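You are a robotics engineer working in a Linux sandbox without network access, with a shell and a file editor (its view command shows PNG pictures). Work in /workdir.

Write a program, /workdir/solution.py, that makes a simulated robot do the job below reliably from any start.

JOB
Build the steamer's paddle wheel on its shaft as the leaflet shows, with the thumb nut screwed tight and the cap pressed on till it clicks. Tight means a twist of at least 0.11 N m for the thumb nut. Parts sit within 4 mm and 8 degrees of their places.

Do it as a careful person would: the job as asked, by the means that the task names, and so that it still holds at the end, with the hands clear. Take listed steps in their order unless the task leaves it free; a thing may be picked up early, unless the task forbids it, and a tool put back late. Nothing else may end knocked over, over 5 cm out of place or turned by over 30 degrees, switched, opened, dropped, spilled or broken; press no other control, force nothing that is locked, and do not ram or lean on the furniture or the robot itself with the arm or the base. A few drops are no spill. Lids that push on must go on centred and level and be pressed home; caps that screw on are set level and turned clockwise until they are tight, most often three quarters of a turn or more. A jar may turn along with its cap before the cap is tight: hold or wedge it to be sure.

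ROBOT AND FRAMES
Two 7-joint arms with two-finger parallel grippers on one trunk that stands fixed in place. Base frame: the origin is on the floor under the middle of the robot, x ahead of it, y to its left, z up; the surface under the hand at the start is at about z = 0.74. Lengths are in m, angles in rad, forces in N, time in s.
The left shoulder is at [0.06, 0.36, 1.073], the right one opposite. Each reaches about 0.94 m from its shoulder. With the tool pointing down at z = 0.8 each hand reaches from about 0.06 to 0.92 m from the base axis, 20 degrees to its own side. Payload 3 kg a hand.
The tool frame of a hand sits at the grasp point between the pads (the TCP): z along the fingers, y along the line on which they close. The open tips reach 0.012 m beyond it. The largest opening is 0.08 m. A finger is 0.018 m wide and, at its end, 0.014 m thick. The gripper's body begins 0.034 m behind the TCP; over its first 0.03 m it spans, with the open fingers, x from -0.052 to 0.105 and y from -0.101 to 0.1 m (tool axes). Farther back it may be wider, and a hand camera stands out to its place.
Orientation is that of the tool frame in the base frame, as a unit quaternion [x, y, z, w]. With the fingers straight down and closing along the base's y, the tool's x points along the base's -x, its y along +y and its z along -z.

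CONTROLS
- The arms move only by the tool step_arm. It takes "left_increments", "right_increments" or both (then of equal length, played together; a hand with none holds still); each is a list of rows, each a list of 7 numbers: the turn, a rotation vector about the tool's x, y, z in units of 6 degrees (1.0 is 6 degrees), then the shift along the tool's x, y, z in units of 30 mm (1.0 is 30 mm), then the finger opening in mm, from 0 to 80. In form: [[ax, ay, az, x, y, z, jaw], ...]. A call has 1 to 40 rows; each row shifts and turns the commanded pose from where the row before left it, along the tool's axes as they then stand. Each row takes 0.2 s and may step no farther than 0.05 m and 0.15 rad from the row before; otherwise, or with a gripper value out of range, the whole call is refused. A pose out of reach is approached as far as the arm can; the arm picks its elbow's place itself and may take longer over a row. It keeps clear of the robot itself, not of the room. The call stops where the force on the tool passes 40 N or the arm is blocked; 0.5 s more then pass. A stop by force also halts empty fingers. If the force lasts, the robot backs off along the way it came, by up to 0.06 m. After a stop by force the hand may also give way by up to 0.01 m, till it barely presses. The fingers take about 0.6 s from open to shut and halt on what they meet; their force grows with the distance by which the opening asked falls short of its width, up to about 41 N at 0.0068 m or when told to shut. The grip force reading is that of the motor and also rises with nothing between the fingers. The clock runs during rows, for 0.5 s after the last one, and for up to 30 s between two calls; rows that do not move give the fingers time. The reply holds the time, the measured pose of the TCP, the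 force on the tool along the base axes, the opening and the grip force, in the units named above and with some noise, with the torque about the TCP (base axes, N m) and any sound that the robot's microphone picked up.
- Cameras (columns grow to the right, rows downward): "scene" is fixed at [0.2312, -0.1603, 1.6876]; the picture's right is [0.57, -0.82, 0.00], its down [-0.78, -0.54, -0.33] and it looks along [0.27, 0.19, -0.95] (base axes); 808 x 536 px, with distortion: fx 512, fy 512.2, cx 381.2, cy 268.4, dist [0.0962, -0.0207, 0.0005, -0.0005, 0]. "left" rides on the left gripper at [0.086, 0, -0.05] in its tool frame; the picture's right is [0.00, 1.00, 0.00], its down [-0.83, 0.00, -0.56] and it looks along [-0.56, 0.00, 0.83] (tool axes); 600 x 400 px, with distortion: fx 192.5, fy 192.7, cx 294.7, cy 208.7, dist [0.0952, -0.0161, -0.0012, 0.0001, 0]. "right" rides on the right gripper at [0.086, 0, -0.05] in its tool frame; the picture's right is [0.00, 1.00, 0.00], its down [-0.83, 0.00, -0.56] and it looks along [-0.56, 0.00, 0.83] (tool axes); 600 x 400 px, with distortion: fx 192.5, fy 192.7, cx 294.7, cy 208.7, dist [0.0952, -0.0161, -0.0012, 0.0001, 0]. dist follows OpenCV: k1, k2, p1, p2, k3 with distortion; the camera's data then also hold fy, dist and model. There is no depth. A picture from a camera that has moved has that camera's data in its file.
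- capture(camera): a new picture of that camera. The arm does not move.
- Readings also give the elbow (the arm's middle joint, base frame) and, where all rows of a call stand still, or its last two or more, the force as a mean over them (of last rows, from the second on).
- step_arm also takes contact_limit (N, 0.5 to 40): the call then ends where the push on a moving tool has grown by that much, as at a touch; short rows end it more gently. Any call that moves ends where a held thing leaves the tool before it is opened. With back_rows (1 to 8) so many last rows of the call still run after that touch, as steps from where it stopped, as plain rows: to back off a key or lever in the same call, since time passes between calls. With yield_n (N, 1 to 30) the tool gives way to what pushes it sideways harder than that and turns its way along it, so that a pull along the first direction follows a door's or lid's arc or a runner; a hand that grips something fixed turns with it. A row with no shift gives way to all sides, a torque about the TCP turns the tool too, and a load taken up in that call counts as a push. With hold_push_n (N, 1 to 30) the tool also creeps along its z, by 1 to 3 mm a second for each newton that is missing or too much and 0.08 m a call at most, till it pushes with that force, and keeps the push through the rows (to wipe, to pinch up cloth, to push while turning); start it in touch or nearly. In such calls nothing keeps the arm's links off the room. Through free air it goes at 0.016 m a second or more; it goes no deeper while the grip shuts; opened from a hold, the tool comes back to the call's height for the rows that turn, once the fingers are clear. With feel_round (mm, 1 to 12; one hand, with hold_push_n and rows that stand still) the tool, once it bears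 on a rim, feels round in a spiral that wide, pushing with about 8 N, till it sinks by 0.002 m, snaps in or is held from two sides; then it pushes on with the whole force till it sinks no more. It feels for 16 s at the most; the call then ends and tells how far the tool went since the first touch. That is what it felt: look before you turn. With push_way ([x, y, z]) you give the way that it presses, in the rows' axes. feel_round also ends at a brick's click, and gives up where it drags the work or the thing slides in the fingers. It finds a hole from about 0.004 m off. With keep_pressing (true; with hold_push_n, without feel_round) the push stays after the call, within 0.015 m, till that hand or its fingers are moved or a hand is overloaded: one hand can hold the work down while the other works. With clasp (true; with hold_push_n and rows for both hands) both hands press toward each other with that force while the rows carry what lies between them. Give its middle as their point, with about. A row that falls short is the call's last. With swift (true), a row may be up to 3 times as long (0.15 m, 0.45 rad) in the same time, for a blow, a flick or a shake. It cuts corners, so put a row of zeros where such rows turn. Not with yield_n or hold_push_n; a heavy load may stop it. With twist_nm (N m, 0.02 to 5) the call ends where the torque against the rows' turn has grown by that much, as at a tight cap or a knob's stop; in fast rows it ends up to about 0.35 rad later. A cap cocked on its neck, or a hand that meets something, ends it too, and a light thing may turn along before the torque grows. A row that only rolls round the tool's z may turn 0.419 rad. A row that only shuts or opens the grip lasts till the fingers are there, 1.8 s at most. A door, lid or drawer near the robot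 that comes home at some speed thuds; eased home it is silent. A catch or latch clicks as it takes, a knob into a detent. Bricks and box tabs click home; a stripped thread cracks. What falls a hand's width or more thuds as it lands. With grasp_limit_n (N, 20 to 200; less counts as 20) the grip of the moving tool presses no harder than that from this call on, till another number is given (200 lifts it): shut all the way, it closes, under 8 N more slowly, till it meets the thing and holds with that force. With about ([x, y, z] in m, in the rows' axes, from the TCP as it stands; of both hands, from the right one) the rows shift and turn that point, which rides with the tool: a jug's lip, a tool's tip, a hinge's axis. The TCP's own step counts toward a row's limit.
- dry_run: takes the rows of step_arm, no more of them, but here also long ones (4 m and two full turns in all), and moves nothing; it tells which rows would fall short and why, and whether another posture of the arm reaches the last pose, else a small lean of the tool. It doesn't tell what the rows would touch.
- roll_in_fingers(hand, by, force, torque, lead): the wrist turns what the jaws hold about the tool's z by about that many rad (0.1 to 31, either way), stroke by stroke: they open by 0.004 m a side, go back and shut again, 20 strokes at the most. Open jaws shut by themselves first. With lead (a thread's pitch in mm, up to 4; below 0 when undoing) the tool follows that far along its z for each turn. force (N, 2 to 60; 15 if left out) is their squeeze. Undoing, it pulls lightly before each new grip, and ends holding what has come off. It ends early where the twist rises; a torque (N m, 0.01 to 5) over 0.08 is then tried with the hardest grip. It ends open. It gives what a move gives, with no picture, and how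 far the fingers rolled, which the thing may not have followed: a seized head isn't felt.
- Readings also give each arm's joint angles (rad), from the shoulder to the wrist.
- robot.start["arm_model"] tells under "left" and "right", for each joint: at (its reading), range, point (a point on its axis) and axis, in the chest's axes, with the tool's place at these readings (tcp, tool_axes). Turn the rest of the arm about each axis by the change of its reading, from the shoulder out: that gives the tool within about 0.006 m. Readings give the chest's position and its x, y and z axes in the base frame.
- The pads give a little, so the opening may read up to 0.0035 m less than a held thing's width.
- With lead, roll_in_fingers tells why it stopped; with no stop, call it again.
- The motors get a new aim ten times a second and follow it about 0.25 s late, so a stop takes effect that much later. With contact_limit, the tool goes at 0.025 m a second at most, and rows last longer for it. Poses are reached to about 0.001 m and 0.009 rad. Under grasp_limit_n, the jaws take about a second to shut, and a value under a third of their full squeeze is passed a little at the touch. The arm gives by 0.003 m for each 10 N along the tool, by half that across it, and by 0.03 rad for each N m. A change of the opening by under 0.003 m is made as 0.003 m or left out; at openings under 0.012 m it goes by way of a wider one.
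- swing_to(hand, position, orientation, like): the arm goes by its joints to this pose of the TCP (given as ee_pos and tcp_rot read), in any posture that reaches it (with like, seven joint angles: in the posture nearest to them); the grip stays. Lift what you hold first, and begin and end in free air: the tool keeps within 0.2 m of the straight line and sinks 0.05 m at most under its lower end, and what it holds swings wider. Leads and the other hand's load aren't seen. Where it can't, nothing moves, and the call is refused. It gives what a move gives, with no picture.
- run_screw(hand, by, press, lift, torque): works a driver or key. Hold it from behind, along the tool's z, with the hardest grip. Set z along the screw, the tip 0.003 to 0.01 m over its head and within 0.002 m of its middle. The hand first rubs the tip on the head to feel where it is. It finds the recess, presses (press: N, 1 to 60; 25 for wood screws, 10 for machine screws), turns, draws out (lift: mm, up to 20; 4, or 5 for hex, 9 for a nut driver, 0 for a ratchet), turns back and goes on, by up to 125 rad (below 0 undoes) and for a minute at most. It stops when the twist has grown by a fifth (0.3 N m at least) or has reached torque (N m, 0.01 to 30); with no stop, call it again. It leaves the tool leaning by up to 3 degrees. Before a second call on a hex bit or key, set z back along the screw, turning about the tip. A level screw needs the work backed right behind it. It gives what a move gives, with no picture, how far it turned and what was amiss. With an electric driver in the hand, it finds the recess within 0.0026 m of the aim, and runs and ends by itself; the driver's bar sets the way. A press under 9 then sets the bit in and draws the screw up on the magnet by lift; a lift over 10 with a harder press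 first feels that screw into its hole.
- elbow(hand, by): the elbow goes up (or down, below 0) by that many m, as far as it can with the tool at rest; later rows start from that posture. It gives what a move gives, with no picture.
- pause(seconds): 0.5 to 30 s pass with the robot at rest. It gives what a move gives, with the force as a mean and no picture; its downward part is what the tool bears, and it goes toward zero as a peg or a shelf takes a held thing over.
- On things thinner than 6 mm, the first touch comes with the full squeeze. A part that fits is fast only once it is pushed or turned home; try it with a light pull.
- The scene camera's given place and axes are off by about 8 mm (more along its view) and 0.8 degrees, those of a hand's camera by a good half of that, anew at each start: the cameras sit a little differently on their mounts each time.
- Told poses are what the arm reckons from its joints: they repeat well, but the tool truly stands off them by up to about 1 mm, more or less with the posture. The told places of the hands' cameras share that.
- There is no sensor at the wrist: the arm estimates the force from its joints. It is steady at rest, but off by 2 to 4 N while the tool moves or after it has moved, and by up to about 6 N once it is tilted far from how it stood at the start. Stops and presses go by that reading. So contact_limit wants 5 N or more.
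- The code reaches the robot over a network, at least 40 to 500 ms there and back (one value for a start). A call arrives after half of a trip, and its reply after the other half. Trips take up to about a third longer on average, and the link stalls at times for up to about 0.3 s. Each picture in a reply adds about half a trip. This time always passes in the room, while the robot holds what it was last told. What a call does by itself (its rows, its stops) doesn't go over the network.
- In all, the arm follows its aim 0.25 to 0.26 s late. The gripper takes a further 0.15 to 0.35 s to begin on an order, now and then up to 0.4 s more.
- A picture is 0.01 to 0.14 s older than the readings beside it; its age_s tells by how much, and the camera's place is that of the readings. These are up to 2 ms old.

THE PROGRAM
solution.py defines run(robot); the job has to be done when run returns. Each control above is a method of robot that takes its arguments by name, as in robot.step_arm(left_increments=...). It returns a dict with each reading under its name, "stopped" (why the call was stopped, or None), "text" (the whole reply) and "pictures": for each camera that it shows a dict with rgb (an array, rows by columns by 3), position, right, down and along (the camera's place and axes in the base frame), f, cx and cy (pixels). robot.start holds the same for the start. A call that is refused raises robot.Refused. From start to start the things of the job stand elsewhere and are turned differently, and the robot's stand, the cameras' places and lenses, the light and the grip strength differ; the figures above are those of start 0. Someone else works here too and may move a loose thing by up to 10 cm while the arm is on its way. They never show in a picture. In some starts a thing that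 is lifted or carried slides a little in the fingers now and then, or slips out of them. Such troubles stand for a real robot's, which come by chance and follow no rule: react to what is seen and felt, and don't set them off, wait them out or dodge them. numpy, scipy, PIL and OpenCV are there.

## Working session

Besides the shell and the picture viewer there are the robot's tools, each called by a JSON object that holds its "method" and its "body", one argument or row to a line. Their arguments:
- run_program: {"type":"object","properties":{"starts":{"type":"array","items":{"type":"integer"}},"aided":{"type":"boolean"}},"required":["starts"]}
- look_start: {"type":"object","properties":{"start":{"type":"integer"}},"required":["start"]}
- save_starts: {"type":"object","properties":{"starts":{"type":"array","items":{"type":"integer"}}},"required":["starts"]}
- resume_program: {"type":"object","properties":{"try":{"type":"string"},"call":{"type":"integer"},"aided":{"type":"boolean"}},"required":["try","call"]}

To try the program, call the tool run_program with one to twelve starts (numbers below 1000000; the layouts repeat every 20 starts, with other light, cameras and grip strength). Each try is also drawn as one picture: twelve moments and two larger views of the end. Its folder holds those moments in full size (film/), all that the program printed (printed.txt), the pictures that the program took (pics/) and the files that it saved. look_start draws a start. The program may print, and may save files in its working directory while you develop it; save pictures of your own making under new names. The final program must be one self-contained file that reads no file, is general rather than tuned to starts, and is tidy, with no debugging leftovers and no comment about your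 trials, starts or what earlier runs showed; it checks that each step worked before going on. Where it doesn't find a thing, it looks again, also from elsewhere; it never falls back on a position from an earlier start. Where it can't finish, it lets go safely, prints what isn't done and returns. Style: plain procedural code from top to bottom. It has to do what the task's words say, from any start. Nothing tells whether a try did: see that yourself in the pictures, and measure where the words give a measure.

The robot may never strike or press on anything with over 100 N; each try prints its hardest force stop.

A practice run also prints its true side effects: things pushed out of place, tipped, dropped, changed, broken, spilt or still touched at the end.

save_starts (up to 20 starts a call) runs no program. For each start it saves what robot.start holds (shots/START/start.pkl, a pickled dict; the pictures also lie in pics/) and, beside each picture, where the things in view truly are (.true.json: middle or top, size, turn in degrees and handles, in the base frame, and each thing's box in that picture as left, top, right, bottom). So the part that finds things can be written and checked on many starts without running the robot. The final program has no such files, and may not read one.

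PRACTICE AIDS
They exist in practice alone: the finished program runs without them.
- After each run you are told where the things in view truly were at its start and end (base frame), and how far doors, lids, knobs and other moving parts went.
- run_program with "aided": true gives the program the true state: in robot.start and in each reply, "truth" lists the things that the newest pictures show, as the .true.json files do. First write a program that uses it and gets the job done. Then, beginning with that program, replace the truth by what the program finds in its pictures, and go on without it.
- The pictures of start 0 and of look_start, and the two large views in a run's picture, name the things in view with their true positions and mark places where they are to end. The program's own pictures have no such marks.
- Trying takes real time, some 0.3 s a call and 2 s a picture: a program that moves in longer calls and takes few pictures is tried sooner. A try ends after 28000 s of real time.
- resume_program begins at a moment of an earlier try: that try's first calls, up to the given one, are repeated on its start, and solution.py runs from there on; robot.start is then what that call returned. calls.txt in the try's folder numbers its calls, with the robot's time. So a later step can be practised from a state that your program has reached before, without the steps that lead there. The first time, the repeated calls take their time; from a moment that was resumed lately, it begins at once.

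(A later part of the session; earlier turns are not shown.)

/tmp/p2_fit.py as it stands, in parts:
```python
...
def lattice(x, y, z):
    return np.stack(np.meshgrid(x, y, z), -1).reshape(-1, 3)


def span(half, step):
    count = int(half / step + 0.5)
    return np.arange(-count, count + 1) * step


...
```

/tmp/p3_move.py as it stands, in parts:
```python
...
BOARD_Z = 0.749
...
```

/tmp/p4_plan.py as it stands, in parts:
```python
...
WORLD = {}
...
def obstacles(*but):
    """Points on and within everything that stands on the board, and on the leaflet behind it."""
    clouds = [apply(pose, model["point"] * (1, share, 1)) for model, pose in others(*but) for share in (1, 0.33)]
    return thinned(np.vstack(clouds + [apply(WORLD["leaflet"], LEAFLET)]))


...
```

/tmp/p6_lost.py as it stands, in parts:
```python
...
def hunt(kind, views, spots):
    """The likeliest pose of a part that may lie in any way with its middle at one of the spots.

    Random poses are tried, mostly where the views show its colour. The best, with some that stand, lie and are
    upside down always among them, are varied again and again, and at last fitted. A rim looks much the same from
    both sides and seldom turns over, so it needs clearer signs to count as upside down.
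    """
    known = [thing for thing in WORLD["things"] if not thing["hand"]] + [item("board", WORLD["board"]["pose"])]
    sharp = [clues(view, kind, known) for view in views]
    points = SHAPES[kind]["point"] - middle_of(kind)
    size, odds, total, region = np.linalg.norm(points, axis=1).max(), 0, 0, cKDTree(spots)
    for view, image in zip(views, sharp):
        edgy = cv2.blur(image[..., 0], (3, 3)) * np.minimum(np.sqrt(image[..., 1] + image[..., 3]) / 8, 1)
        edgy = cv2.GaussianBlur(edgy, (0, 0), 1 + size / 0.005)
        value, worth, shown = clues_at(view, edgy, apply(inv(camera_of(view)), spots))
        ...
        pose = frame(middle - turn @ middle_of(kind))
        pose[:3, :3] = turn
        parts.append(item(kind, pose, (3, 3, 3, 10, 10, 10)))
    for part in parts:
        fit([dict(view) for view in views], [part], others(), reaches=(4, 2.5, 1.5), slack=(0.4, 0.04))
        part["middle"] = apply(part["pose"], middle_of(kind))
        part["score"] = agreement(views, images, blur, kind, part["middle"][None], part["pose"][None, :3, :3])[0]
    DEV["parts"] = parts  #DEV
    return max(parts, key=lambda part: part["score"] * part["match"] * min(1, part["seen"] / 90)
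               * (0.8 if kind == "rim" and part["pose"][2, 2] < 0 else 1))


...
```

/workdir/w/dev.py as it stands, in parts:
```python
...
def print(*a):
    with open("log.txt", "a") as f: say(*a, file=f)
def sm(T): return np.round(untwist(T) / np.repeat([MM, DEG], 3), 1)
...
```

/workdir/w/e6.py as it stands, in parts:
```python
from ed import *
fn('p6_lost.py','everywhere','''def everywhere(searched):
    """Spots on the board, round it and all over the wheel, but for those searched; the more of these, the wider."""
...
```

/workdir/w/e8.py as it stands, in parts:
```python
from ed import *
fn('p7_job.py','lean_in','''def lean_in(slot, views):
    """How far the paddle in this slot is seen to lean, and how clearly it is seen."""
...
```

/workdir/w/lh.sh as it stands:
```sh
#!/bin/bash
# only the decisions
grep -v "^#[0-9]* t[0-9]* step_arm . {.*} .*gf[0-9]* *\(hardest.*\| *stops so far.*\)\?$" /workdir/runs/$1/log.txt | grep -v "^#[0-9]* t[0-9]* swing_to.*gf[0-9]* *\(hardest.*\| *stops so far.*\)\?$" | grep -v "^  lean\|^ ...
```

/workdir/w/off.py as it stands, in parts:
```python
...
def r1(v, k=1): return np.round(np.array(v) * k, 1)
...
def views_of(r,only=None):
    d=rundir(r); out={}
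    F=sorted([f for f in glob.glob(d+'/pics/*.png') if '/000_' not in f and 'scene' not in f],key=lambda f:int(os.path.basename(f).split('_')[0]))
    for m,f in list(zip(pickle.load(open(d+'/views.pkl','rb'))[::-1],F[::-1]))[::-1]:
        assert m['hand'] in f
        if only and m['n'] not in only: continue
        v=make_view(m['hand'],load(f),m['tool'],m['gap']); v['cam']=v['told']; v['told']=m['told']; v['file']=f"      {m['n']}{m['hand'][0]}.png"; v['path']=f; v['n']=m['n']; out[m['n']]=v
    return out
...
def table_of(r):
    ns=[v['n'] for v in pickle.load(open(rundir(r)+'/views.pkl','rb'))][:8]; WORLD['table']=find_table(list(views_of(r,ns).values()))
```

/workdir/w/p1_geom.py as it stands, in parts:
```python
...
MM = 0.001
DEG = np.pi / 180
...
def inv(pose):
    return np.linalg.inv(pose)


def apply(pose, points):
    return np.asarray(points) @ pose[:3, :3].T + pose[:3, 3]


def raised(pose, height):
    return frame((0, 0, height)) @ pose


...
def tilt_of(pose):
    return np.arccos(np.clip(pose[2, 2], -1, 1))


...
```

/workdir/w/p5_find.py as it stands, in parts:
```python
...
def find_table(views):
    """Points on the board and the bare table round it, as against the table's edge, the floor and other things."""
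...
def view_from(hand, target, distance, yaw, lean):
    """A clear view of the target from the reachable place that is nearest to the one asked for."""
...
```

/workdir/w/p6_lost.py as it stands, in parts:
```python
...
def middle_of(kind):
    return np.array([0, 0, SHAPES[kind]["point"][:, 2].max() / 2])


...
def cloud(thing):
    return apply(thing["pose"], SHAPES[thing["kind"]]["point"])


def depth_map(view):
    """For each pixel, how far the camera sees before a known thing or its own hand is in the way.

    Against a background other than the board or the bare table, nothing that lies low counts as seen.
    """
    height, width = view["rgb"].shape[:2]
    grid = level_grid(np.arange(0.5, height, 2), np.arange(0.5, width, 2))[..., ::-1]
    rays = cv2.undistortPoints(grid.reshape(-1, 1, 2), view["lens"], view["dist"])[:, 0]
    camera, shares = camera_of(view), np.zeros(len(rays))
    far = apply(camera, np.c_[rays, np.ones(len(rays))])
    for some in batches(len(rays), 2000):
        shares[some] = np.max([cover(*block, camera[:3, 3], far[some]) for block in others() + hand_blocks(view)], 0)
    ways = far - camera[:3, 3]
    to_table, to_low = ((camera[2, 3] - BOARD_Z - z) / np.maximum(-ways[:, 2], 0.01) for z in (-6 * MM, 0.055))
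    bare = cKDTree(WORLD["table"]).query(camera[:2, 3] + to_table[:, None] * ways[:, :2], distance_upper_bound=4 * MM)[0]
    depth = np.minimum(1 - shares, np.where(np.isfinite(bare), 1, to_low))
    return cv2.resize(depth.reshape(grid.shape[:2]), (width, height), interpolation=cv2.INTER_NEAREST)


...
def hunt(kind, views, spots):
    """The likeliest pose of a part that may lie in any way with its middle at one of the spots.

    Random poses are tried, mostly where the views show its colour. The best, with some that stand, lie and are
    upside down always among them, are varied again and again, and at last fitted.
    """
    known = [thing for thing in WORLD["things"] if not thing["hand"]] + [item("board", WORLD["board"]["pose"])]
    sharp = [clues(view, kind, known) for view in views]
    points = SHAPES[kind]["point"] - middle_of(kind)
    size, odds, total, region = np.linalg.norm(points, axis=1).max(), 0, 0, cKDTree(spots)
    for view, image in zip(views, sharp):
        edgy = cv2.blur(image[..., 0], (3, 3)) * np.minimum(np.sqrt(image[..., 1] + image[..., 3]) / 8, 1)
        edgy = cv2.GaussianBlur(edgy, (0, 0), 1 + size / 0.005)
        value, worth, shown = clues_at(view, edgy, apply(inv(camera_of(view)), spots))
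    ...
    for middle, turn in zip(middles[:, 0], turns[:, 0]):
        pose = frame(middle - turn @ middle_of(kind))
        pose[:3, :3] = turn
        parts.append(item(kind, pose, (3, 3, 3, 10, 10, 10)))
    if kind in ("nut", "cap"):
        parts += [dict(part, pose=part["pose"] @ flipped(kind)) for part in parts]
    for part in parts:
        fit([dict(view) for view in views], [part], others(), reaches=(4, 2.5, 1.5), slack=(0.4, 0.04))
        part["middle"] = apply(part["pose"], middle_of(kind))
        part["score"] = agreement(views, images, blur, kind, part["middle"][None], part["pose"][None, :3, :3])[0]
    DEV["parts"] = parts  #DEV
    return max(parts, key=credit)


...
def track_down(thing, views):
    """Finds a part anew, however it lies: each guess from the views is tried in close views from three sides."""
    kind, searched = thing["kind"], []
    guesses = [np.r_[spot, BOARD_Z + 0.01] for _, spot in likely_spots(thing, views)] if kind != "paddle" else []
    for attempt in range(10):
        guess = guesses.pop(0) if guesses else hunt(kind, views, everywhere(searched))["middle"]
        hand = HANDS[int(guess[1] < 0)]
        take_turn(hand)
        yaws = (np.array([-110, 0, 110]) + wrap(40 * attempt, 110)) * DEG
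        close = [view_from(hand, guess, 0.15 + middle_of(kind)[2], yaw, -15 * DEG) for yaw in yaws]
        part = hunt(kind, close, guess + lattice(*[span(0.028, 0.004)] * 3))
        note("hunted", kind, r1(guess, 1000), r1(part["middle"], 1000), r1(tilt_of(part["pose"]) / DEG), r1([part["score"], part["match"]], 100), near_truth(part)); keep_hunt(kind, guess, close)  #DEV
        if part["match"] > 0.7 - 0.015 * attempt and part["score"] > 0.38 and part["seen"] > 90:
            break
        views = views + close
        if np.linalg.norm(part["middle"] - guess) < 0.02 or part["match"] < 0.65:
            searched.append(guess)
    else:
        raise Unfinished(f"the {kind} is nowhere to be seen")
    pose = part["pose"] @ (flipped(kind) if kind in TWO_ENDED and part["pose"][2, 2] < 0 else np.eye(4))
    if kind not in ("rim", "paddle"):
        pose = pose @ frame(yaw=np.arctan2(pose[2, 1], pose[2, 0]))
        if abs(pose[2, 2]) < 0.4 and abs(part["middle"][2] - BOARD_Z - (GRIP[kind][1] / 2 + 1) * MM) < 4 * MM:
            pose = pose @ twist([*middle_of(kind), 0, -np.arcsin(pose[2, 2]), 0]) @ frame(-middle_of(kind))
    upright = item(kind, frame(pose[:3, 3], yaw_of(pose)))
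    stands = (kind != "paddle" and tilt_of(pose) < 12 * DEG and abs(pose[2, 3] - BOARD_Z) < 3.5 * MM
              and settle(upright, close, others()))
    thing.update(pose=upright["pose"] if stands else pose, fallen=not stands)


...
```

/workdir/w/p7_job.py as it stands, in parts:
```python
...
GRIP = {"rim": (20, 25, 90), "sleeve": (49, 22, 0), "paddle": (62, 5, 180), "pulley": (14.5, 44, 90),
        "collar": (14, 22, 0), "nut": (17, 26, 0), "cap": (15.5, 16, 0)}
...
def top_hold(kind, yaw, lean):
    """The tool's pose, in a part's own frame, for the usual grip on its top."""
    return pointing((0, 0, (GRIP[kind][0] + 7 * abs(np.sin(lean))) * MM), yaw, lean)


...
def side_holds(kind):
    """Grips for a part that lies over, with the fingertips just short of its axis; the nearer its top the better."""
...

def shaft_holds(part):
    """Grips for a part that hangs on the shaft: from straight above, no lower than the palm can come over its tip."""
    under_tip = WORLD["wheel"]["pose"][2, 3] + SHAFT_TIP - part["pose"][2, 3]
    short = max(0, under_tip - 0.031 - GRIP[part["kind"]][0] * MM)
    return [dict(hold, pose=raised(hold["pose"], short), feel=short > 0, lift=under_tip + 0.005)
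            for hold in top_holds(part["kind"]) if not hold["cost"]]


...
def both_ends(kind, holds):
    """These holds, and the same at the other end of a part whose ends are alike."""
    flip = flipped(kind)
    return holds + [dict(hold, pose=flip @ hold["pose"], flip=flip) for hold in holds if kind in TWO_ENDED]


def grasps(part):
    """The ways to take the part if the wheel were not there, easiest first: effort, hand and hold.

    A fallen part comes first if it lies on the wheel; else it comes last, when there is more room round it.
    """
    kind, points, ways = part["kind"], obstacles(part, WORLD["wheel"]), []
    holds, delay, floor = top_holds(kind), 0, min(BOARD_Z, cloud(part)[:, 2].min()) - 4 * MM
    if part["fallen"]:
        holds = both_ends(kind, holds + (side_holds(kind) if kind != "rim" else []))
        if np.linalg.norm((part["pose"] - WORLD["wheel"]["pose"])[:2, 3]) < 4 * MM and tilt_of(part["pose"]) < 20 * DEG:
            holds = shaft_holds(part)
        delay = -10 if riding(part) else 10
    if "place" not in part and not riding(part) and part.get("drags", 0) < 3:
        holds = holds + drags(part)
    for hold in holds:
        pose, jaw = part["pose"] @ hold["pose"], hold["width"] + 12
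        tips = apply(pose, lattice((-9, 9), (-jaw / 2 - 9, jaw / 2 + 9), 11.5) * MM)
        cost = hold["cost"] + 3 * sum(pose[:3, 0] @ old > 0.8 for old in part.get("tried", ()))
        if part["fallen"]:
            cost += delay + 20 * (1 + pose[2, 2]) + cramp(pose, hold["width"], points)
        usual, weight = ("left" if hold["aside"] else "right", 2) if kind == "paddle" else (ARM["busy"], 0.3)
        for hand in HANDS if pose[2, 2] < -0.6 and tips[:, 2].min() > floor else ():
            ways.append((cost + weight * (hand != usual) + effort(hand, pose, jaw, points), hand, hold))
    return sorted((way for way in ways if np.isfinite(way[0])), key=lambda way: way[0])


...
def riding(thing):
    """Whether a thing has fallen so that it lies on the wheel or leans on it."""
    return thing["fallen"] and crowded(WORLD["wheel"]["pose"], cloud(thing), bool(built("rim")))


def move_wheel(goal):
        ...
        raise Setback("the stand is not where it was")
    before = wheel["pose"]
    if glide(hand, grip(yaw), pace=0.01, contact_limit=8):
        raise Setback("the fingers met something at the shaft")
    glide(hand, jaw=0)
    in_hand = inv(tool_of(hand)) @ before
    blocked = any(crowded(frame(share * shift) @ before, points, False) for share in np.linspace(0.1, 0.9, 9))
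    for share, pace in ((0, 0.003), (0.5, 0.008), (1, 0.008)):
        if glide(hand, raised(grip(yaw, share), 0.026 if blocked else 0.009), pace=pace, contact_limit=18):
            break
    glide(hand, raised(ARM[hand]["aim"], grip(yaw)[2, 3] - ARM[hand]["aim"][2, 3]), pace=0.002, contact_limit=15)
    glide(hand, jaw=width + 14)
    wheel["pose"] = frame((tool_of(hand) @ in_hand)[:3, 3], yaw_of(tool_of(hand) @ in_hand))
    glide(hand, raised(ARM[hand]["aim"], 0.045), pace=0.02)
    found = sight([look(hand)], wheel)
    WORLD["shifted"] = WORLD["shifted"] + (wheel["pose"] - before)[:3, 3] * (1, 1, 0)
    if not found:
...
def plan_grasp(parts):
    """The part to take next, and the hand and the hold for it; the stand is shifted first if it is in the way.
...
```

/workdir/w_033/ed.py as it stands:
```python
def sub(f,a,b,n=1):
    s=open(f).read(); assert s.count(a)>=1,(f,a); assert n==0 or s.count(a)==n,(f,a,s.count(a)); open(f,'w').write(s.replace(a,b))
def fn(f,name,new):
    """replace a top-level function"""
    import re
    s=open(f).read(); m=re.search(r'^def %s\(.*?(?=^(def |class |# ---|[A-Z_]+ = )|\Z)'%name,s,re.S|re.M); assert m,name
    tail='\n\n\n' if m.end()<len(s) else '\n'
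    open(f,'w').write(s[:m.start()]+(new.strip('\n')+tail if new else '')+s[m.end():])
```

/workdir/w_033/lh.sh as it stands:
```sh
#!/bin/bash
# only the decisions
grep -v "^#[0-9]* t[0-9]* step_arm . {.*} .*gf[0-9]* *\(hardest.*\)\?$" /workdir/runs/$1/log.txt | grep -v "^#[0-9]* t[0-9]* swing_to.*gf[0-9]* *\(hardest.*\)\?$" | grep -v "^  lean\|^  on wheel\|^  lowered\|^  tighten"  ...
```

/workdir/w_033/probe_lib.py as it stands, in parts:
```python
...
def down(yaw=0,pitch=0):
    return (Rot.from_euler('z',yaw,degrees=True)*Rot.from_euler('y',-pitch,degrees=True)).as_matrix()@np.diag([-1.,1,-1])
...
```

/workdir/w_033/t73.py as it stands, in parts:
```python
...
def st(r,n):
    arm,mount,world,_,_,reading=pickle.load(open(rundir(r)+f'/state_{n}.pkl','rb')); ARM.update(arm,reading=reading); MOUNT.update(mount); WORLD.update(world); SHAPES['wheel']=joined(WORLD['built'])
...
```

```bash
cd /workdir/runs; tail -5 039_start729/printed.txt; tail -3 039_start729/calls.txt; tail -12 039_start729/log.txt | cut -c1-200; free -m; cat /workdir/w/h_new2.txt | wc -l; for d in $(ls -d 0[12]* 03[0-6]*); do f=$d/log.txt; [ -f $f ] || continue; grep -q DROP $f && continue; grep -q "left the fingers\|not in the fingers" $f && { echo "== $d"; grep -B3 -A4 "left the fingers" $f | grep "step_arm\|swing\|Setback\|TRUTH" | cut -c1-170 | head -7; }; done | head -120
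```

```text
#149 DROP paddle 0.44
#151 Setback: the paddle has left the fingers.
#437 DROP nut 0.70
#439 Setback: the nut has left the fingers.
537 1173.5 s swing_to
538 1174.3 s step_arm
539 1174.5 s capture
#510 t1066 step_arm r {'contact_limit': 12} p[ 738.8 -195.6  836.2] F[-0.5  0.7  2.4] Tz0.06 gap79.9 gf0 
#514 t1076 step_arm r {'contact_limit': 12} p[ 710.5 -182.2  836. ] F[0.3 1.2 1.5] Tz-0.07 gap79.9 gf0 
  hunted nut [ 719.8 -198.6  757.9] [ 721.9 -195.9  762.5] 92.8 [12.9 41.7] truth off [-180.9  231.9   87.5] tilt 130
#518 t1110 step_arm r {'contact_limit': 12} p[ 370.2 -479.6 1049. ] F[ 1.2 -0.7  2.4] Tz-0.02 gap79.9 gf0 
#520 t1115 step_arm l {'contact_limit': 12} p[572.9  66.8 911.4] F[ 1.4 -1.3  1.8] Tz0.28 gap79.9 gf0 
#524 t1121 step_arm l {'contact_limit': 12} p[576.   97.  911.3] F[-0.3  0.4 -0.3] Tz0.08 gap79.9 gf0 
#528 t1131 step_arm l {'contact_limit': 12} p[546.1  88.4 911.6] F[ 2.2 -1.3 -0.2] Tz0.34 gap79.9 gf0 
  hunted nut [563.9  82.8 834.2] [571.1  76.1 798.4] 81.6 [ 7.9 60.5] truth off [-30.1 -40.1  51.6] tilt 130
#532 t1166 step_arm l {'contact_limit': 12} p[532.5  22.9 944.4] F[ 2.  -1.7  0.7] Tz0.30 gap79.9 gf0 
#535 t1170 step_arm l {'contact_limit': 12} p[562.1  30.1 944.7] F[ 0.8 -1.8 -1.4] Tz0.21 gap79.9 gf0 
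#538 t1174 step_arm l {'contact_limit': 12} p[544.2  54.6 944.4] F[ 0.3 -0.5 -1.4] Tz0.09 gap79.9 gf0 
  hunted nut [544.3  36.8 866.7] [546.1  33.9 851.6] 84.9 [26. 51.] truth off [-5.1  2.1 -1.6] tilt 130
               total        used        free      shared  buff/cache   available
Mem:            3984         374        3365          13         486        3610
Swap:              0           0           0
126
== 023_start205
#368 t739 step_arm r {'contact_limit': 12} p[ 360.2 -420.2 1050.2] F[0.4 1.8 0. ] Tz0.00 gap79.7 gf0 
#369 t741 swing_to l {} p[ 473.3  356.6 1051.6] F[ 2.4  0.3 -2.1] Tz0.00 gap0.0 gf20 stopped (left hand): the held thing left the tool; the commanded pose is no heard: th
#370 t753 step_arm l {'contact_limit': 12} p[610.8 145.8 954.9] F[-2.1  2.4  1.4] Tz-0.01 gap0.0 gf20 
Setback: the pulley has left the fingers.
#373 t758 step_arm l {'contact_limit': 12} p[ 359.8  419.9 1050. ] F[-1.   0.8 -0.7] Tz-0.04 gap14.0 gf0 
#375 t763 step_arm r {'contact_limit': 12} p[555.2  -7.  954. ] F[1.5 2.5 0.7] Tz0.04 gap79.7 gf0 
  TRUTH #376 pulley at [423. 426. 755.] off [423. 426. 749.] tilt 180
== 023_start207
#37 t78 step_arm l {} p[502.3 246.8 920.5] F[ 0.4  0.1 -0.5] Tz-0.15 gap0.0 gf24 stopped in row 4 (left hand): the held thing left the tool; the commanded p
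#39 t80 step_arm l {'contact_limit': 12} p[461.9   2.3 955.5] F[-0.9 -0.5 -0.1] Tz0.00 gap0.0 gf24 
Setback: the rim has left the fingers.
#42 t85 step_arm l {'contact_limit': 12} p[ 360.   419.9 1049.8] F[-0.4 -0.2 -0.3] Tz-0.10 gap14.1 gf0 
#44 t88 step_arm r {'contact_limit': 12} p[ 610.4 -151.2  953.6] F[ 1.  -1.6 -0.2] Tz-0.08 gap80.0 gf0 
  TRUTH #45 rim at [500. 247. 758.] off [-147.1    7.6    0. ] tilt 0
#165 t282 swing_to r {} p[ 601.1 -185.6  993.9] F[0.2 0.9 1.2] Tz0.05 gap0.0 gf24 stopped (right hand): the held thing left the tool; the commanded pose is n heard: thud
== 023_start214
#436 t857 swing_to l {} p[590.5  91.3 949.7] F[0.7 0.5 0.3] Tz-0.09 gap0.0 gf19 stopped (left hand): the held thing left the tool; the commanded pose is no heard: thud
#437 t860 step_arm l {'contact_limit': 12} p[592.  127.5 950.5] F[ 1.1 -1.3  0.3] Tz0.05 gap0.0 gf20 
Setback: the collar has left the fingers.
#440 t865 step_arm l {'contact_limit': 12} p[ 360.4  419.9 1049.9] F[ 1.4 -0.6  0.9] Tz-0.01 gap14.0 gf0 
#442 t869 step_arm r {'contact_limit': 12} p[ 609.2 -112.7  953.1] F[-0.9  0.   0.9] Tz-0.19 gap79.9 gf0 
  TRUTH #443 collar at [469. -82. 754.] off [469. -82. 749.] tilt 0
== 031_start414
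#319 t536 step_arm r {'contact_limit': 8} p[571.3 -14.3 763.3] F[-0.4 -1.6 -0.2] Tz-0.02 gap33.5 gf0 
#324 t542 swing_to r {} p[581.8  98.2 949.3] F[-0.5  0.  -0.6] Tz-0.08 gap0.0 gf23 stopped (right hand): the held thing left the tool; the commanded pose is n heard: thud
#325 t543 step_arm r {'contact_limit': 12} p[579.4 116.5 949.5] F[ 0.  -1.4  0.4] Tz-0.04 gap0.0 gf24 
Setback: the collar has left the fingers.
#328 t547 step_arm r {'contact_limit': 12} p[ 608.7 -111.3  953.3] F[ 0.4 -1.5 -0.3] Tz-0.13 gap79.9 gf0 
  TRUTH #329 collar at [ 400. -153.  751.] off [ 400. -153.  746.] tilt 90
  TRUTH #329 cap at [ 442. -139.  757.] off [-4.6  4.7  0.5] tilt 0
```

```bash
dmesg 2>/dev/null | tail -8 | cut -c1-220; cat /sys/fs/cgroup/memory.events /sys/fs/cgroup/memory.peak /sys/fs/cgroup/memory.max 2>/dev/null; cd /workdir/runs; ls -la --time-style=full-iso 039_start729 | awk '{print $5,$7,$9}' | grep -v state_; ls -l --time-style=full-iso 039_start72[0-8]/log.txt | awk '{print $7,$9}'; for d in 039_start72*; do echo $d $(ls $d/pics/*.png | wc -l) $(grep -c hunted $d/log.txt); done; cd /workdir/w; ls -l --time-style=full-iso h_new2.txt; awk '{print $1,$2,$3,$4,$5,$6,$8,$10}' h_new2.txt > /tmp/n; awk '{print $1,$2,$3,$4,$5,$6,$8,$10}' h_new.txt > /tmp/o; join <(sort /tmp/n) <(sort /tmp/o) -a1 | awk '$3=="IN"' | awk '{ if ($8>3.5 || $15>3.5 || NF<9) print }' | column -t | cut -c1-150
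```

```text
  
4096 10:22:29.648362961 .
4096 09:25:13.652198698 ..
11078 00:00:00.000000000 calls.txt
4096 10:22:26.456362808 film
1659448 00:00:00.000000000 film.png
311133 09:59:03.116295720 fits.pkl
4384179 10:20:19.744182335 hunts.pkl
25188 10:20:19.720356749 log.txt
12288 10:19:16.800305581 pics
132 09:56:09.088287400 printed.txt
102149 09:24:41.584465687 solution.py
44632 10:19:16.932361158 views.pkl
10:25:08.232370542 039_start720/log.txt
10:34:37.382371703 039_start721/log.txt
10:35:37.851671649 039_start722/log.txt
10:35:14.084399505 039_start723/log.txt
10:35:24.308399994 039_start724/log.txt
10:22:07.600361907 039_start725/log.txt
10:31:53.976389939 039_start726/log.txt
10:29:57.916384391 039_start727/log.txt
10:33:58.136395875 039_start728/log.txt
039_start720 157 8
039_start721 180 12
039_start722 176 10
039_start723 180 9
039_start724 145 9
039_start725 147 4
039_start726 190 11
039_start727 167 5
039_start728 170 6
039_start729 131 7
-rw-r--r-- 1 agent agent 7465 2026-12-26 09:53:05.084278603 +0000 h_new2.txtbash: column: command not found
```

```bash
cd /workdir/runs; python3 - <<'E'
import glob,os,numpy as np,json
for d in sorted(glob.glob('03[89]_*')):
    t=np.sort([os.path.getctime(f) for f in glob.glob(d+'/pics/*.png')]); g=np.sort(np.diff(t))[::-1][:6]
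    print(d,g.round(0))
E
cd /workdir/w; head -3 /tmp/n /tmp/o; grep -c IN /tmp/n; grep IN h_new2.txt | awk '$10>3.5' ; echo; grep IN h_new.txt | awk '$10>3.5'; echo; grep IN h_new2.txt | grep "038\|cap\|nut" | cut -c1-80;  grep out h_new2.txt | sed 's/ s/ /; s/ m/ /' | awk '$4>36 && $5>55'
```

```text
038_start700 [327. 280.  98.  97.  54.  40.]
038_start701 [316. 268. 110.  94.  90.  89.]
038_start702 [276. 140.  99.  76.  63.  43.]
038_start703 [288.  84.  82.  54.  51.  37.]
038_start705 [274.  92.  40.  39.  35.  30.]
038_start707 [290. 267. 129.  98.  87.  82.]
038_start708 [256.  52.  45.  23.  18.  13.]
038_start712 [305. 289. 164.  69.  59.  44.]
038_start714 [349. 258. 115.  94.  67.  54.]
038_start715 [256. 103.  25.  24.  15.  14.]
038_start717 [319. 281. 128.  96.  91.  45.]
038_start719 [337. 277. 112. 103.  78.  61.]
039_start720 [356. 230. 189. 156. 150. 143.]
039_start721 [323. 270. 183. 172. 135. 132.]
039_start722 [346. 204. 196. 177. 170. 167.]
039_start723 [368. 231. 195. 187. 164. 149.]
039_start724 [340. 335. 327. 321. 236. 184.]
039_start725 [318. 288. 279. 158. 133. 130.]
039_start726 [352. 324. 179. 160. 127. 102.]
039_start727 [348. 283. 270. 153. 131. 121.]
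039_start728 [347. 338. 283. 271. 197. 151.]
039_start729 [353. 313. 257. 229. 173. 171.]
039_start730 [345. 248. 238. 215. 202. 125.]
039_start731 [360. 310. 218. 145. 117. 101.]
==> /tmp/n <==
025/312#0 cap IN s127 m100 n215 1/0 1.2
025/312#1 nut IN s63 m76 n311 88/90 2.5
025/312#2 nut IN s64 m83 n282 89/90 2.2

==> /tmp/o <==
025/312#0 cap IN s126 m100 n215 1/0 1.4
025/312#1 nut IN s60 m76 n311 88/90 2.5
025/312#2 nut IN s60 m84 n296 89/90 2.2
68

033/522#2 nut IN  s64 m85 n84 tilt 141/180 err 4.2 12s
033/522#3 nut IN  s67 m90 n75 tilt 137/180 err 5.3 12s
033/522#4 nut IN  s67 m89 n153 tilt 11/180 err 6.3 12s
033/527#1 paddle IN  s74 m76 n374 tilt 89/90 err 9.8 8s

025/312#0 cap IN  s127 m100 n215 tilt 1/0 err 1.2 13s
025/312#1 nut IN  s63 m76 n311 tilt 88/90 err 2.5 11s
025/312#2 nut IN  s64 m83 n282 tilt 89/90 err 2.2 12s
025/312#3 nut IN  s64 m86 n278 tilt 90/90 err 2.4 12s
025/312#4 nut IN  s66 m86 n279 tilt 89/90 err 2.4 12s
025/312#5 nut IN  s66 m82 n279 tilt 89/90 err 2.7 10s
025/312#6 nut IN  s65 m84 n279 tilt 89/90 err 2.2 11s
025/312#7 nut IN  s63 m83 n275 tilt 89/90 err 2.7 11s
025/312#9 cap IN  s113 m96 n214 tilt 1/0 err 1.0 15s
025/312#11 cap IN  s114 m97 n214 tilt 1/0 err 0.9 12s
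025/313#0 cap IN  s104 m100 n232 tilt 90/90 err 3.1 18s
025/313#3 cap IN  s102 m97 n234 tilt 90/90 err 2.3 23s
025/313#4 cap IN  s99 m99 n236 tilt 90/90 err 3.1 99s
025/313#5 cap IN  s106 m96 n236 tilt 90/90 err 2.9 161s
025/313#6 cap IN  s102 m97 n235 tilt 89/90 err 2.8 190s
025/315#0 nut IN  s66 m87 n291 tilt 89/90 err 1.9 20s
025/315#2 nut IN  s63 m90 n288 tilt 89/90 err 2.2 16s
025/315#4 nut IN  s65 m90 n284 tilt 89/90 err 2.0 22s
025/315#5 nut IN  s66 m89 n281 tilt 89/90 err 2.1 21s
025/315#6 nut IN  s65 m88 n290 tilt 89/90 err 1.9 18s
025/316#0 nut IN  s71 m84 n309 tilt 90/90 err 2.4 49s
025/316#1 nut IN  s72 m81 n299 tilt 90/90 err 2.2 41s
025/316#2 nut IN  s72 m80 n311 tilt 90/90 err 2.3 41s
025/316#3 nut IN  s68 m81 n311 tilt 90/90 err 2.1 83s
025/316#4 nut IN  s67 m82 n305 tilt 90/90 err 2.6 82s
025/316#5 nut IN  s71 m78 n306 tilt 90/90 err 2.3 39s
025/316#6 nut IN  s70 m81 n307 tilt 91/90 err 1.9 39s
025/317#0 cap IN  s120 m91 n214 tilt 73/90 err 3.0 32s
025/317#3 cap IN  s113 m99 n216 tilt 86/90 err 1.8 27s
025/317#4 cap IN  s119 m90 n218 tilt 71/90 err 2.7 47s
025/317#5 cap IN  s118 m91 n217 tilt 71/90 err 2.7 41s
025/317#6 cap IN  s119 m100 n206 tilt 89/90 err 2.0 50s
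025/317#7 nut IN  s67 m92 n307 tilt 91/90 err 2.4 50s
025/317#8 nut IN  s67 m90 n280 tilt 90/90 err 2.8 73s
025/317#9 nut IN  s68 m90 n291 tilt 91/90 err 2.4 74s
025/317#10 nut IN  s68 m89 n290 tilt 91/90 err 2.3 80s
025/317#11 nut IN  s61 m91 n291 tilt 91/90 err 2.7 75s
025/317#12 nut IN  s64 m92 n290 tilt 91/90 err 2.6 78s
025/317#13 nut IN  s63 m93 n293 tilt 91/90 err 2.7 83s
025/313#1 cap out 50 100 n56 tilt 90/90 err 147.8 17s
025/313#2 cap out 45 69 n48 tilt 94/90 err 75.2 19s
025/313#7 paddle out 68 59 n672 tilt 90/90 err 13.1 144s
025/317#1 cap out 59 80 n65 tilt 103/90 err 121.9 35s
    return np.nanmean(a, axis, out=out, keepdims=keepdims)
        a, np.add, 'sum', axis, dtype, out,
    return ufunc.reduce(obj, axis, dtype, out, **passkwargs)
numpy.exceptions.AxisError: axis 1 is out of bounds for array of dimension 1
numpy.exceptions.AxisError: axis 1 is out of bounds for array of dimension 1
```

```bash
cd /workdir/w; ./lh.sh 039_start720 170 | grep -A22 "#331 DROP"; echo; ./lh.sh 039_start722 170 | grep -A30 "#192 DROP" | grep -v "^#"; echo;  grep -B12 -A3 "stand is not where it was put" /workdir/runs/039_start727/log.txt | cut -c1-200;  grep -B8 -A3 "cap is not where" /workdir/runs/039_start727/log.txt | cut -c1-200
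```

```text
#331 DROP paddle 0.54
Setback: the paddle has left the fingers.
== saved sb333 at call 333 t599
  TRUTH #337 paddle at [548.  36. 811.] off [ 3.4 -0.8 -0.2] tilt 5
  TRUTH #337 paddle at [507.  18. 811.] off [-3.7 -4.7 -0.2] tilt 10
  TRUTH #337 paddle at [526.  23. 811.] off [15.3  0.3 -0.2] tilt 30
  lost ['paddle']
  hunted paddle [526.   23.6 812.1] [507.4  18.5 812.5] 10.5 [45. 81.] truth off [-0.4 -0.5 -1.5] tilt 10
  move wheel left [  0.  -15.2   0. ] 0.0
  TRUTH #378 paddle at [550.  19. 811.] off [ 5.5 -0.3 -1.4] tilt 8
  TRUTH #378 paddle at [508.   1. 811.] off [-2.5 -4.3 -1.4] tilt 10
  TRUTH #378 paddle at [527.   6. 811.] off [16.5  0.7 -1.4] tilt 30
  grasp paddle left -1.2 True 5 [502.6  14.2 847.4   9.7  -4.6 -44.9]
Setback: the paddle is not where it was.
== saved sb382 at call 382 t712
  lost ['paddle']
  hunted paddle [526.8   6.9 812.6] [507.2   0.4 812.1] 7.7 [53.6 83.1] truth off [ 0.8  0.6 -1.1] tilt 10
  move wheel left [30.4  0.   0. ] 0.0
  TRUTH #429 paddle at [580.  20. 811.] off [ 4.4  1.  -0.6] tilt 8
  TRUTH #429 paddle at [538.   2. 811.] off [-3.7 -2.8 -0.6] tilt 9
  TRUTH #429 paddle at [557.   7. 811.] off [15.3  2.2 -0.6] tilt 30
  grasp paddle left -2.3 True 5 [503.6  -2.7 847.2  -4.6  -8.7 135. ]
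Setback: the paddle is not where it was.

Setback: the paddle has left the fingers.
== saved sb194 at call 194 t422
  TRUTH #198 paddle at [423. -26. 783.] off [-54.5 -23.1 -28.3] tilt 90
  lost ['paddle']
  hunted paddle [ 290.4 -227.7  784.1] [ 316.  -209.8  770.2] 80.3 [23.5 38.5] truth off [54.  -4.2 16.8] tilt 0
  hunted paddle [417.2  27.9 896.5] [400.6  42.6 888.3] 93.8 [13.4 64.6] truth off [ 76.4 -45.6 -77.3] tilt 0
Setback: the right hand cannot look at [ 0.237 -0.419  0.785].
== saved sb242 at call 242 t610
  lost ['paddle']
  hunted paddle [422.7 -26.3 783.3] [424.2 -27.6 777.4] 88.9 [40.  73.9] truth off [-1.2  1.6  5.6] tilt 90
  grasp paddle right 2.1 False 5 [ 362.4 -285.9  814.9   13.2  -14.7   83.1]
  TRUTH #304 paddle at [495. -71. 811.] off [-2.3 -2.7 -0.3] tilt 8
  set down paddle 18.1 18.0 -13.4
Setback: the paddle does not go on.
== saved sb340 at call 340 t880
  TRUTH #344 paddle at [417.  74. 751.] off [  0.5 -38.7 -34.4] tilt 90
  lost ['paddle', 'paddle']
  hunted paddle [417.3  74.1 751.2] [417.9  74.2 752. ] 90.4 [86.2 79.8] truth off [-0.9 -0.2 -1. ] tilt 90
  hunted paddle [ 279.8 -272.   797.8] [ 242.3 -285.6  796.3] 82.5 [57.2 76.6] truth off [127.7  71.6  -9.3] tilt 0
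  grasp paddle right 1.1 False 5 [ 370.1 -214.3  814.9   13.2  -14.7   83.1]
  TRUTH #412 paddle at [421. -28. 783.] off [-11.6  59.7 -28.2] tilt 90

#502 t1094 step_arm l {'contact_limit': 18} p[462.    4.5 905.3] F[-1.   2.9 -9.6] Tz-0.15 gap7.6 gf21 
#503 t1097 step_arm l {'contact_limit': 18} p[463.   39.1 916.5] F[-1.2 -2.7 11.7] Tz-0.02 gap7.6 gf21 
#504 t1099 step_arm l {'contact_limit': 18} p[462.1  80.2 909.5] F[-2.   2.  16.8] Tz-0.13 gap7.1 gf21 
#505 t1101 step_arm l {'contact_limit': 15} p[463.2  80.3 909.9] F[-1.1 -0.4 -5.6] Tz-0.06 gap7.3 gf21 stopped in row 5 (left hand): the force on the tool changed by as much as w
  TRUTH #508 paddle at [507.  98. 811.] off [ -3.9   8.  -14.4] tilt 0
  TRUTH #508 paddle at [443. 121. 811.] off [-11.9  -7.4 -14.4] tilt 0
  TRUTH #508 paddle at [509.  61. 811.] off [  5.7   6.9 -14.4] tilt 1
  TRUTH #508 paddle at [447.  33. 811.] off [ 10.4  -8.6 -14.4] tilt 0
  TRUTH #508 paddle at [419.  94. 811.] off [ -5.1 -14.3 -14.4] tilt 0
  TRUTH #508 paddle at [420.  58. 811.] off [  3.5 -14.3 -14.4] tilt 0
  TRUTH #508 paddle at [484.  34. 811.] off [ 11.4  -0.  -14.4] tilt 1
  TRUTH #508 paddle at [480. 123. 811.] off [-10.8   2.2 -14.4] tilt 0
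Setback: the stand is not where it was put.
== saved sb508 at call 508 t1104
#510 t1110 step_arm l {'contact_limit': 12} p[ 370.1  418.6 1050.1] F[ 0.4  1.4 -1.9] Tz-0.04 gap21.2 gf0 
#512 t1114 step_arm r {'contact_limit': 12} p[ 610.2 -152.5  953.9] F[-1.5 -0.6 -2.4] Tz-0.08 gap79.6 gf0 
#609 t1488 step_arm l {'contact_limit': 18} p[463.7  48.2 904.4] F[ -1.3   2.5 -10.7] Tz-0.08 gap25.6 gf20 
#610 t1490 step_arm l {'contact_limit': 18} p[463.1  18.2 902.8] F[  1.    3.  -11.2] Tz-0.12 gap25.6 gf21 
#611 t1492 step_arm l {'contact_limit': 15} p[464.2  18.1 895. ] F[ 0.   2.3 -3.6] Tz-0.05 gap25.6 gf21 
  TRUTH #614 paddle at [510.  33. 811.] off [-0.8  5.  -3.2] tilt 0
  TRUTH #614 paddle at [506.  -3. 811.] off [ 1.9  5.1 -3.2] tilt 0
  grasp cap left 0.3 False 16 [475.1 153.6 764.5  -0.    0.  -90. ]
#617 t1507 step_arm l {'contact_limit': 12} p[475.1 153.3 814.8] F[-1.5  0.5 -0.7] Tz-0.07 gap27.5 gf0 
  TRUTH #618 cap at [505. 107. 757.] off [ 29.9 -46.6   0.5] tilt 0
Setback: the cap is not where it was.
== saved sb618 at call 618 t1507
#621 t1512 step_arm l {'contact_limit': 12} p[ 370.1  417.  1050.1] F[-0.1  0.6 -1.5] Tz-0.16 gap27.5 gf0 
#623 t1516 step_arm r {'contact_limit': 12} p[ 610.6 -151.8  953.9] F[-1.7 -1.3 -2.6] Tz-0.05 gap79.6 gf0 
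```

```bash
cd /workdir/w; cat > e9.py <<'E'
from ed import *
f='p6_lost.py'
fn(f,'credit','''
def supported(part):
    """From 0.6 to 1, how well a pose rests on the board or on a known thing, as against floating or sinking in."""
    points = cloud(part)
    height = points[:, 2].min() - BOARD_Z
    gap = max(min(height, cKDTree(obstacles()).query(points)[0].min() - 0.007), -height - 0.006)
    return np.clip(1.15 - gap / 0.02, 0.6, 1)
''')
sub(f,'''        part["middle"] = apply(part["pose"], middle_of(kind))
''','''        part.update(middle=apply(part["pose"], middle_of(kind)), match=part["match"] * supported(part))
''')
sub(f,'''    return max(parts, key=credit)''','''    return max(parts, key=lambda part: part["score"] * part["match"] * min(1, part["seen"] / 90)
               * (0.8 if kind == "rim" and part["pose"][2, 2] < 0 else 1))''')
sub(f,''', and at last fitted.
''',''', and at last fitted. A rim looks much the same from
    both sides and seldom turns over, so it needs clearer signs to count as upside down.
''')
sub(f,'''        close = [view_from(hand, guess, 0.15 + middle_of(kind)[2], yaw, -15 * DEG) for yaw in yaws]
''','''        try:
            close = [view_from(hand, guess, 0.15 + middle_of(kind)[2], yaw, -15 * DEG) for yaw in yaws]
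        except Setback:
            searched.append(guess)
            continue
''')
sub(f,'''        views = views + close
''','''        views = views[:6] + views[6:][-3:] + close
''')
sub(f,'''interpolation=cv2.INTER_NEAREST)''','''interpolation=cv2.INTER_NEAREST)''')
sub(f,'''    depth = np.minimum(1 - shares, np.where(np.isfinite(bare), 1, to_low))
''','''    depth = np.minimum(1 - shares, np.where(np.isfinite(bare), 1, to_low)).astype(np.float32)
''')
f='p7_job.py'
sub(f,'0.026 if blocked else 0.009','0.026 if blocked else 0.015')
sub(f,'''def shaft_holds(part):''','''def slant_holds(kind):
    """Grips for a small part that lies on the wheel, slanting so that the palm keeps off the shaft."""
    return [{"pose": raised(top_hold(kind, turn * DEG, lean * DEG), 2 * MM), "width": GRIP[kind][1], "aside": False,
             "cost": 3} for turn in range(0, 360, 15) for lean in (-45, -32, 32)]


def shaft_holds(part):''')
sub(f,'''        holds = both_ends(kind, holds + (side_holds(kind) if kind != "rim" else []))
''','''        if kind != "rim":
            holds = both_ends(kind, holds + side_holds(kind) + slant_holds(kind) * int(kind != "paddle" and riding(part)))
''')
sub('off.py',"WORLD['table']=find_table(list(views_of(r,ns).values()))","V=list(views_of(r,ns).values()); WORLD['table']=find_table(V) if len(V)==8 else apply(WORLD['board']['pose'], lattice(span(0.17, 0.004), span(0.4, 0.004), 0))[:, :2]")
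E
python3 e9.py; cat > t91.py <<'E'
from t73 import *
import off
off.note=print
def mw(g): print('MOVE',r1((g-WORLD['wheel']['pose'])[:3,3],1000)); WORLD['wheel']['pose']=g
off.move_wheel=mw
for r,k in (('039_start724','cap'),('039_start730','pulley')):
    st(r,'end'); P=[t for t in WORLD['things'] if t['kind']==k]; print(sm(inv(WORLD['wheel']['pose'])@P[0]['pose']),tilt_of(P[0]['pose'])/DEG); t0=time.time()
    try: plan_grasp(P)
    except Exception as e: print(repr(e))
    print(time.time()-t0)
E
python3 t91.py; grep -h "hunted" /workdir/runs/039_start72[4169]/log.txt /workdir/runs/039_start730/log.txt | cut -c1-150 | grep -v paddle; python3 pics.py 039_start729 533 536 539
```

```text
[ -92.28  155.74    4.68   -2.04 -109.96   -1.43] 109.97313435141277
Unfinished('there is no room to take the cap')
1.7416958808898926
[-161.32  141.09   14.25   67.22  -51.63   87.92] 74.80119212345608
Unfinished('there is no room to take the pulley')
2.6450254917144775
  hunted cap [513.2 169.5 759. ] [514.  168.7 756.9] 0.9 [116.7  99.5] truth off [ 1.  -0.7  0.1] tilt 0
  hunted rim [583.7 295.5 759. ] [582.3 295.9 770. ] 0.3 [72.5 70.8] truth off [  0.7   0.1 -12. ] tilt 180
  hunted rim [580.7 295.5 759. ] [582.4 295.8 770.3] 0.3 [74.6 69.3] truth off [  0.6   0.2 -12.3] tilt 180
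  hunted rim [583.2 299.3 780.4] [582.2 296.  770.3] 0.7 [77.  71.5] truth off [  0.8   0.  -12.3] tilt 180
  hunted rim [583.7 297.  759. ] [582.2 295.9 769.8] 0.3 [69.9 69.4] truth off [  0.8   0.1 -11.8] tilt 180
  hunted rim [581.7 295.  776.4] [582.  295.7 770.2] 0.2 [70.1 72.2] truth off [  1.    0.3 -12.2] tilt 180
  hunted rim [582.2 295.5 759. ] [582.3 295.8 770.1] 0.3 [70.2 69.6] truth off [  0.7   0.2 -12.1] tilt 180
  hunted sleeve [621.  -85.4 759. ] [621.7 -83.5 775.5] 179.9 [92.1 91.6] truth off [-0.7  0.5 -2.5] tilt 0
  hunted cap [682.5 -32.9 759. ] [673.7 -61.3 756. ] 149.6 [15.7 66.4] truth off [ 60.3 -47.7  99. ] tilt 0
  hunted cap [675.  -49.4 759. ] [677.6 -44.8 765.9] 76.6 [21.  45.5] truth off [ 56.4 -64.2  89.1] tilt 0
  hunted cap [679.5 189.1 759. ] [647.  206.5 763.3] 40.4 [11.8 19.4] truth off [  87.  -315.5   91.7] tilt 0
  hunted cap [ 734.7 -109.5  856.7] [ 734.9 -110.2  857. ] 10.4 [27.  81.6] truth off [-0.9  1.2 -2. ] tilt 0
  hunted cap [877.1  73.2 787.1] [876.6  72.  783.2] 11.8 [53.7 31.2] truth off [-142.6 -181.    71.8] tilt 0
  hunted cap [854.1 -58.9 760.9] [855.7 -42.1 761.5] 53.1 [54.3 59.6] no truth
  hunted cap [ 858.3 -213.6  799.4] [ 848.2 -201.7  763.7] 15.5 [52.  60.6] truth off [-114.2   92.7   91.3] tilt 0
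  hunted cap [ 850.5 -204.4  769.2] [ 846.7 -213.2  752.7] 110.0 [58.1 69.2] truth off [-112.7  104.2  102.3] tilt 0
  hunted rim [598.3 165.5 759. ] [605.9 148.9 772.1] 11.9 [76.4 78.8] truth off [ 0.1  0.1 -1.1] tilt 12
  hunted rim [610.3 254.  759. ] [610.6 253.7 758.7] 0.1 [70.  83.3] truth off [-0.6  0.3 -0.7] tilt 0
  hunted sleeve [742.3  99.5 759. ] [741.2  98.6 774.1] 179.9 [93.  92.4] truth off [-0.2 -0.6 -1.1] tilt 0
  hunted rim [794.8 185.  759. ] [788.6 186.5 772. ] 1.2 [80.7 64.7] truth off [ -0.6  -0.5 -14. ] tilt 180
  hunted rim [790.1 186.1 776.8] [788.4 186.4 771.9] 0.6 [70.7 70.5] truth off [ -0.4  -0.4 -13.9] tilt 180
  hunted rim [793.3 186.5 759. ] [788.4 186.5 770.9] 0.1 [76.9 71.1] truth off [ -0.4  -0.5 -12.9] tilt 180
  hunted rim [793.3 182.  759. ] [788.5 186.6 770.9] 0.1 [75.8 71.7] truth off [ -0.5  -0.6 -12.9] tilt 180
  hunted rim [793.3 185.  759. ] [788.5 186.5 770.9] 0.1 [65.5 72. ] truth off [ -0.5  -0.5 -12.9] tilt 180
  hunted rim [791.8 186.5 759. ] [788.4 186.5 770.9] 0.1 [66.5 71.7] truth off [ -0.4  -0.5 -12.9] tilt 180
  hunted rim [794.8 185.  759. ] [788.5 186.5 771. ] 0.1 [74.6 72.1] truth off [ -0.5  -0.5 -13. ] tilt 180
  hunted nut [569.4 142.4 759. ] [571.3 121.5 758.9] 93.1 [10.4 34.6] truth off [-30.3 -85.5  91.1] tilt 130
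  hunted nut [ 596.5 -267.2  757.7] [ 601.3 -266.9  752.3] 61.1 [10.1 45.4] truth off [-60.3 302.9  97.7] tilt 130
  hunted nut [544.   33.  846.7] [544.2  34.  848.7] 58.2 [33.7 65.7] truth off [-3.2  2.   1.3] tilt 130
  hunted nut [ 719.8 -198.6  757.9] [ 721.9 -195.9  762.5] 92.8 [12.9 41.7] truth off [-180.9  231.9   87.5] tilt 130
  hunted nut [563.9  82.8 834.2] [571.1  76.1 798.4] 81.6 [ 7.9 60.5] truth off [-30.1 -40.1  51.6] tilt 130
  hunted nut [544.3  36.8 866.7] [546.1  33.9 851.6] 84.9 [26. 51.] truth off [-5.1  2.1 -1.6] tilt 130
  hunted rim [579.4 191.9 759. ] [579.4 190.7 759.1] 0.2 [77.4 84.8] truth off [-0.4  0.3 -1.1] tilt 0
  hunted rim [660.4 212.9 759. ] [660.9 211.3 758.9] 0.2 [68.4 86. ] truth off [ 0.1 -0.3 -0.9] tilt 0
  hunted pulley [ 489.4 -190.6  759. ] [ 470.3 -158.4  793.2] 74.7 [12.5 30.9] truth off [199.7 125.4  59.8] tilt 1
  hunted pulley [ 490.9 -157.6  759. ] [ 458.4 -191.6  786.7] 95.1 [25.  21.4] truth off [211.6 158.6  66.3] tilt 1
  hunted pulley [ 493.9 -103.6  759. ] [505.4 -73.7 770. ] 100.5 [14.3 32.1] truth off [164.6  40.7  83. ] tilt 1
  hunted pulley [894.3 300.1 767.2] [912.2 293.  777.5] 75.2 [48.9 59.9] truth off [-242.2 -326.    75.5] tilt 1
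  hunted pulley [872.8 110.4 770.6] [884.5  75.9 765.9] 105.2 [45.5 80.2] truth off [-214.5 -108.9   87.1] tilt 1
```

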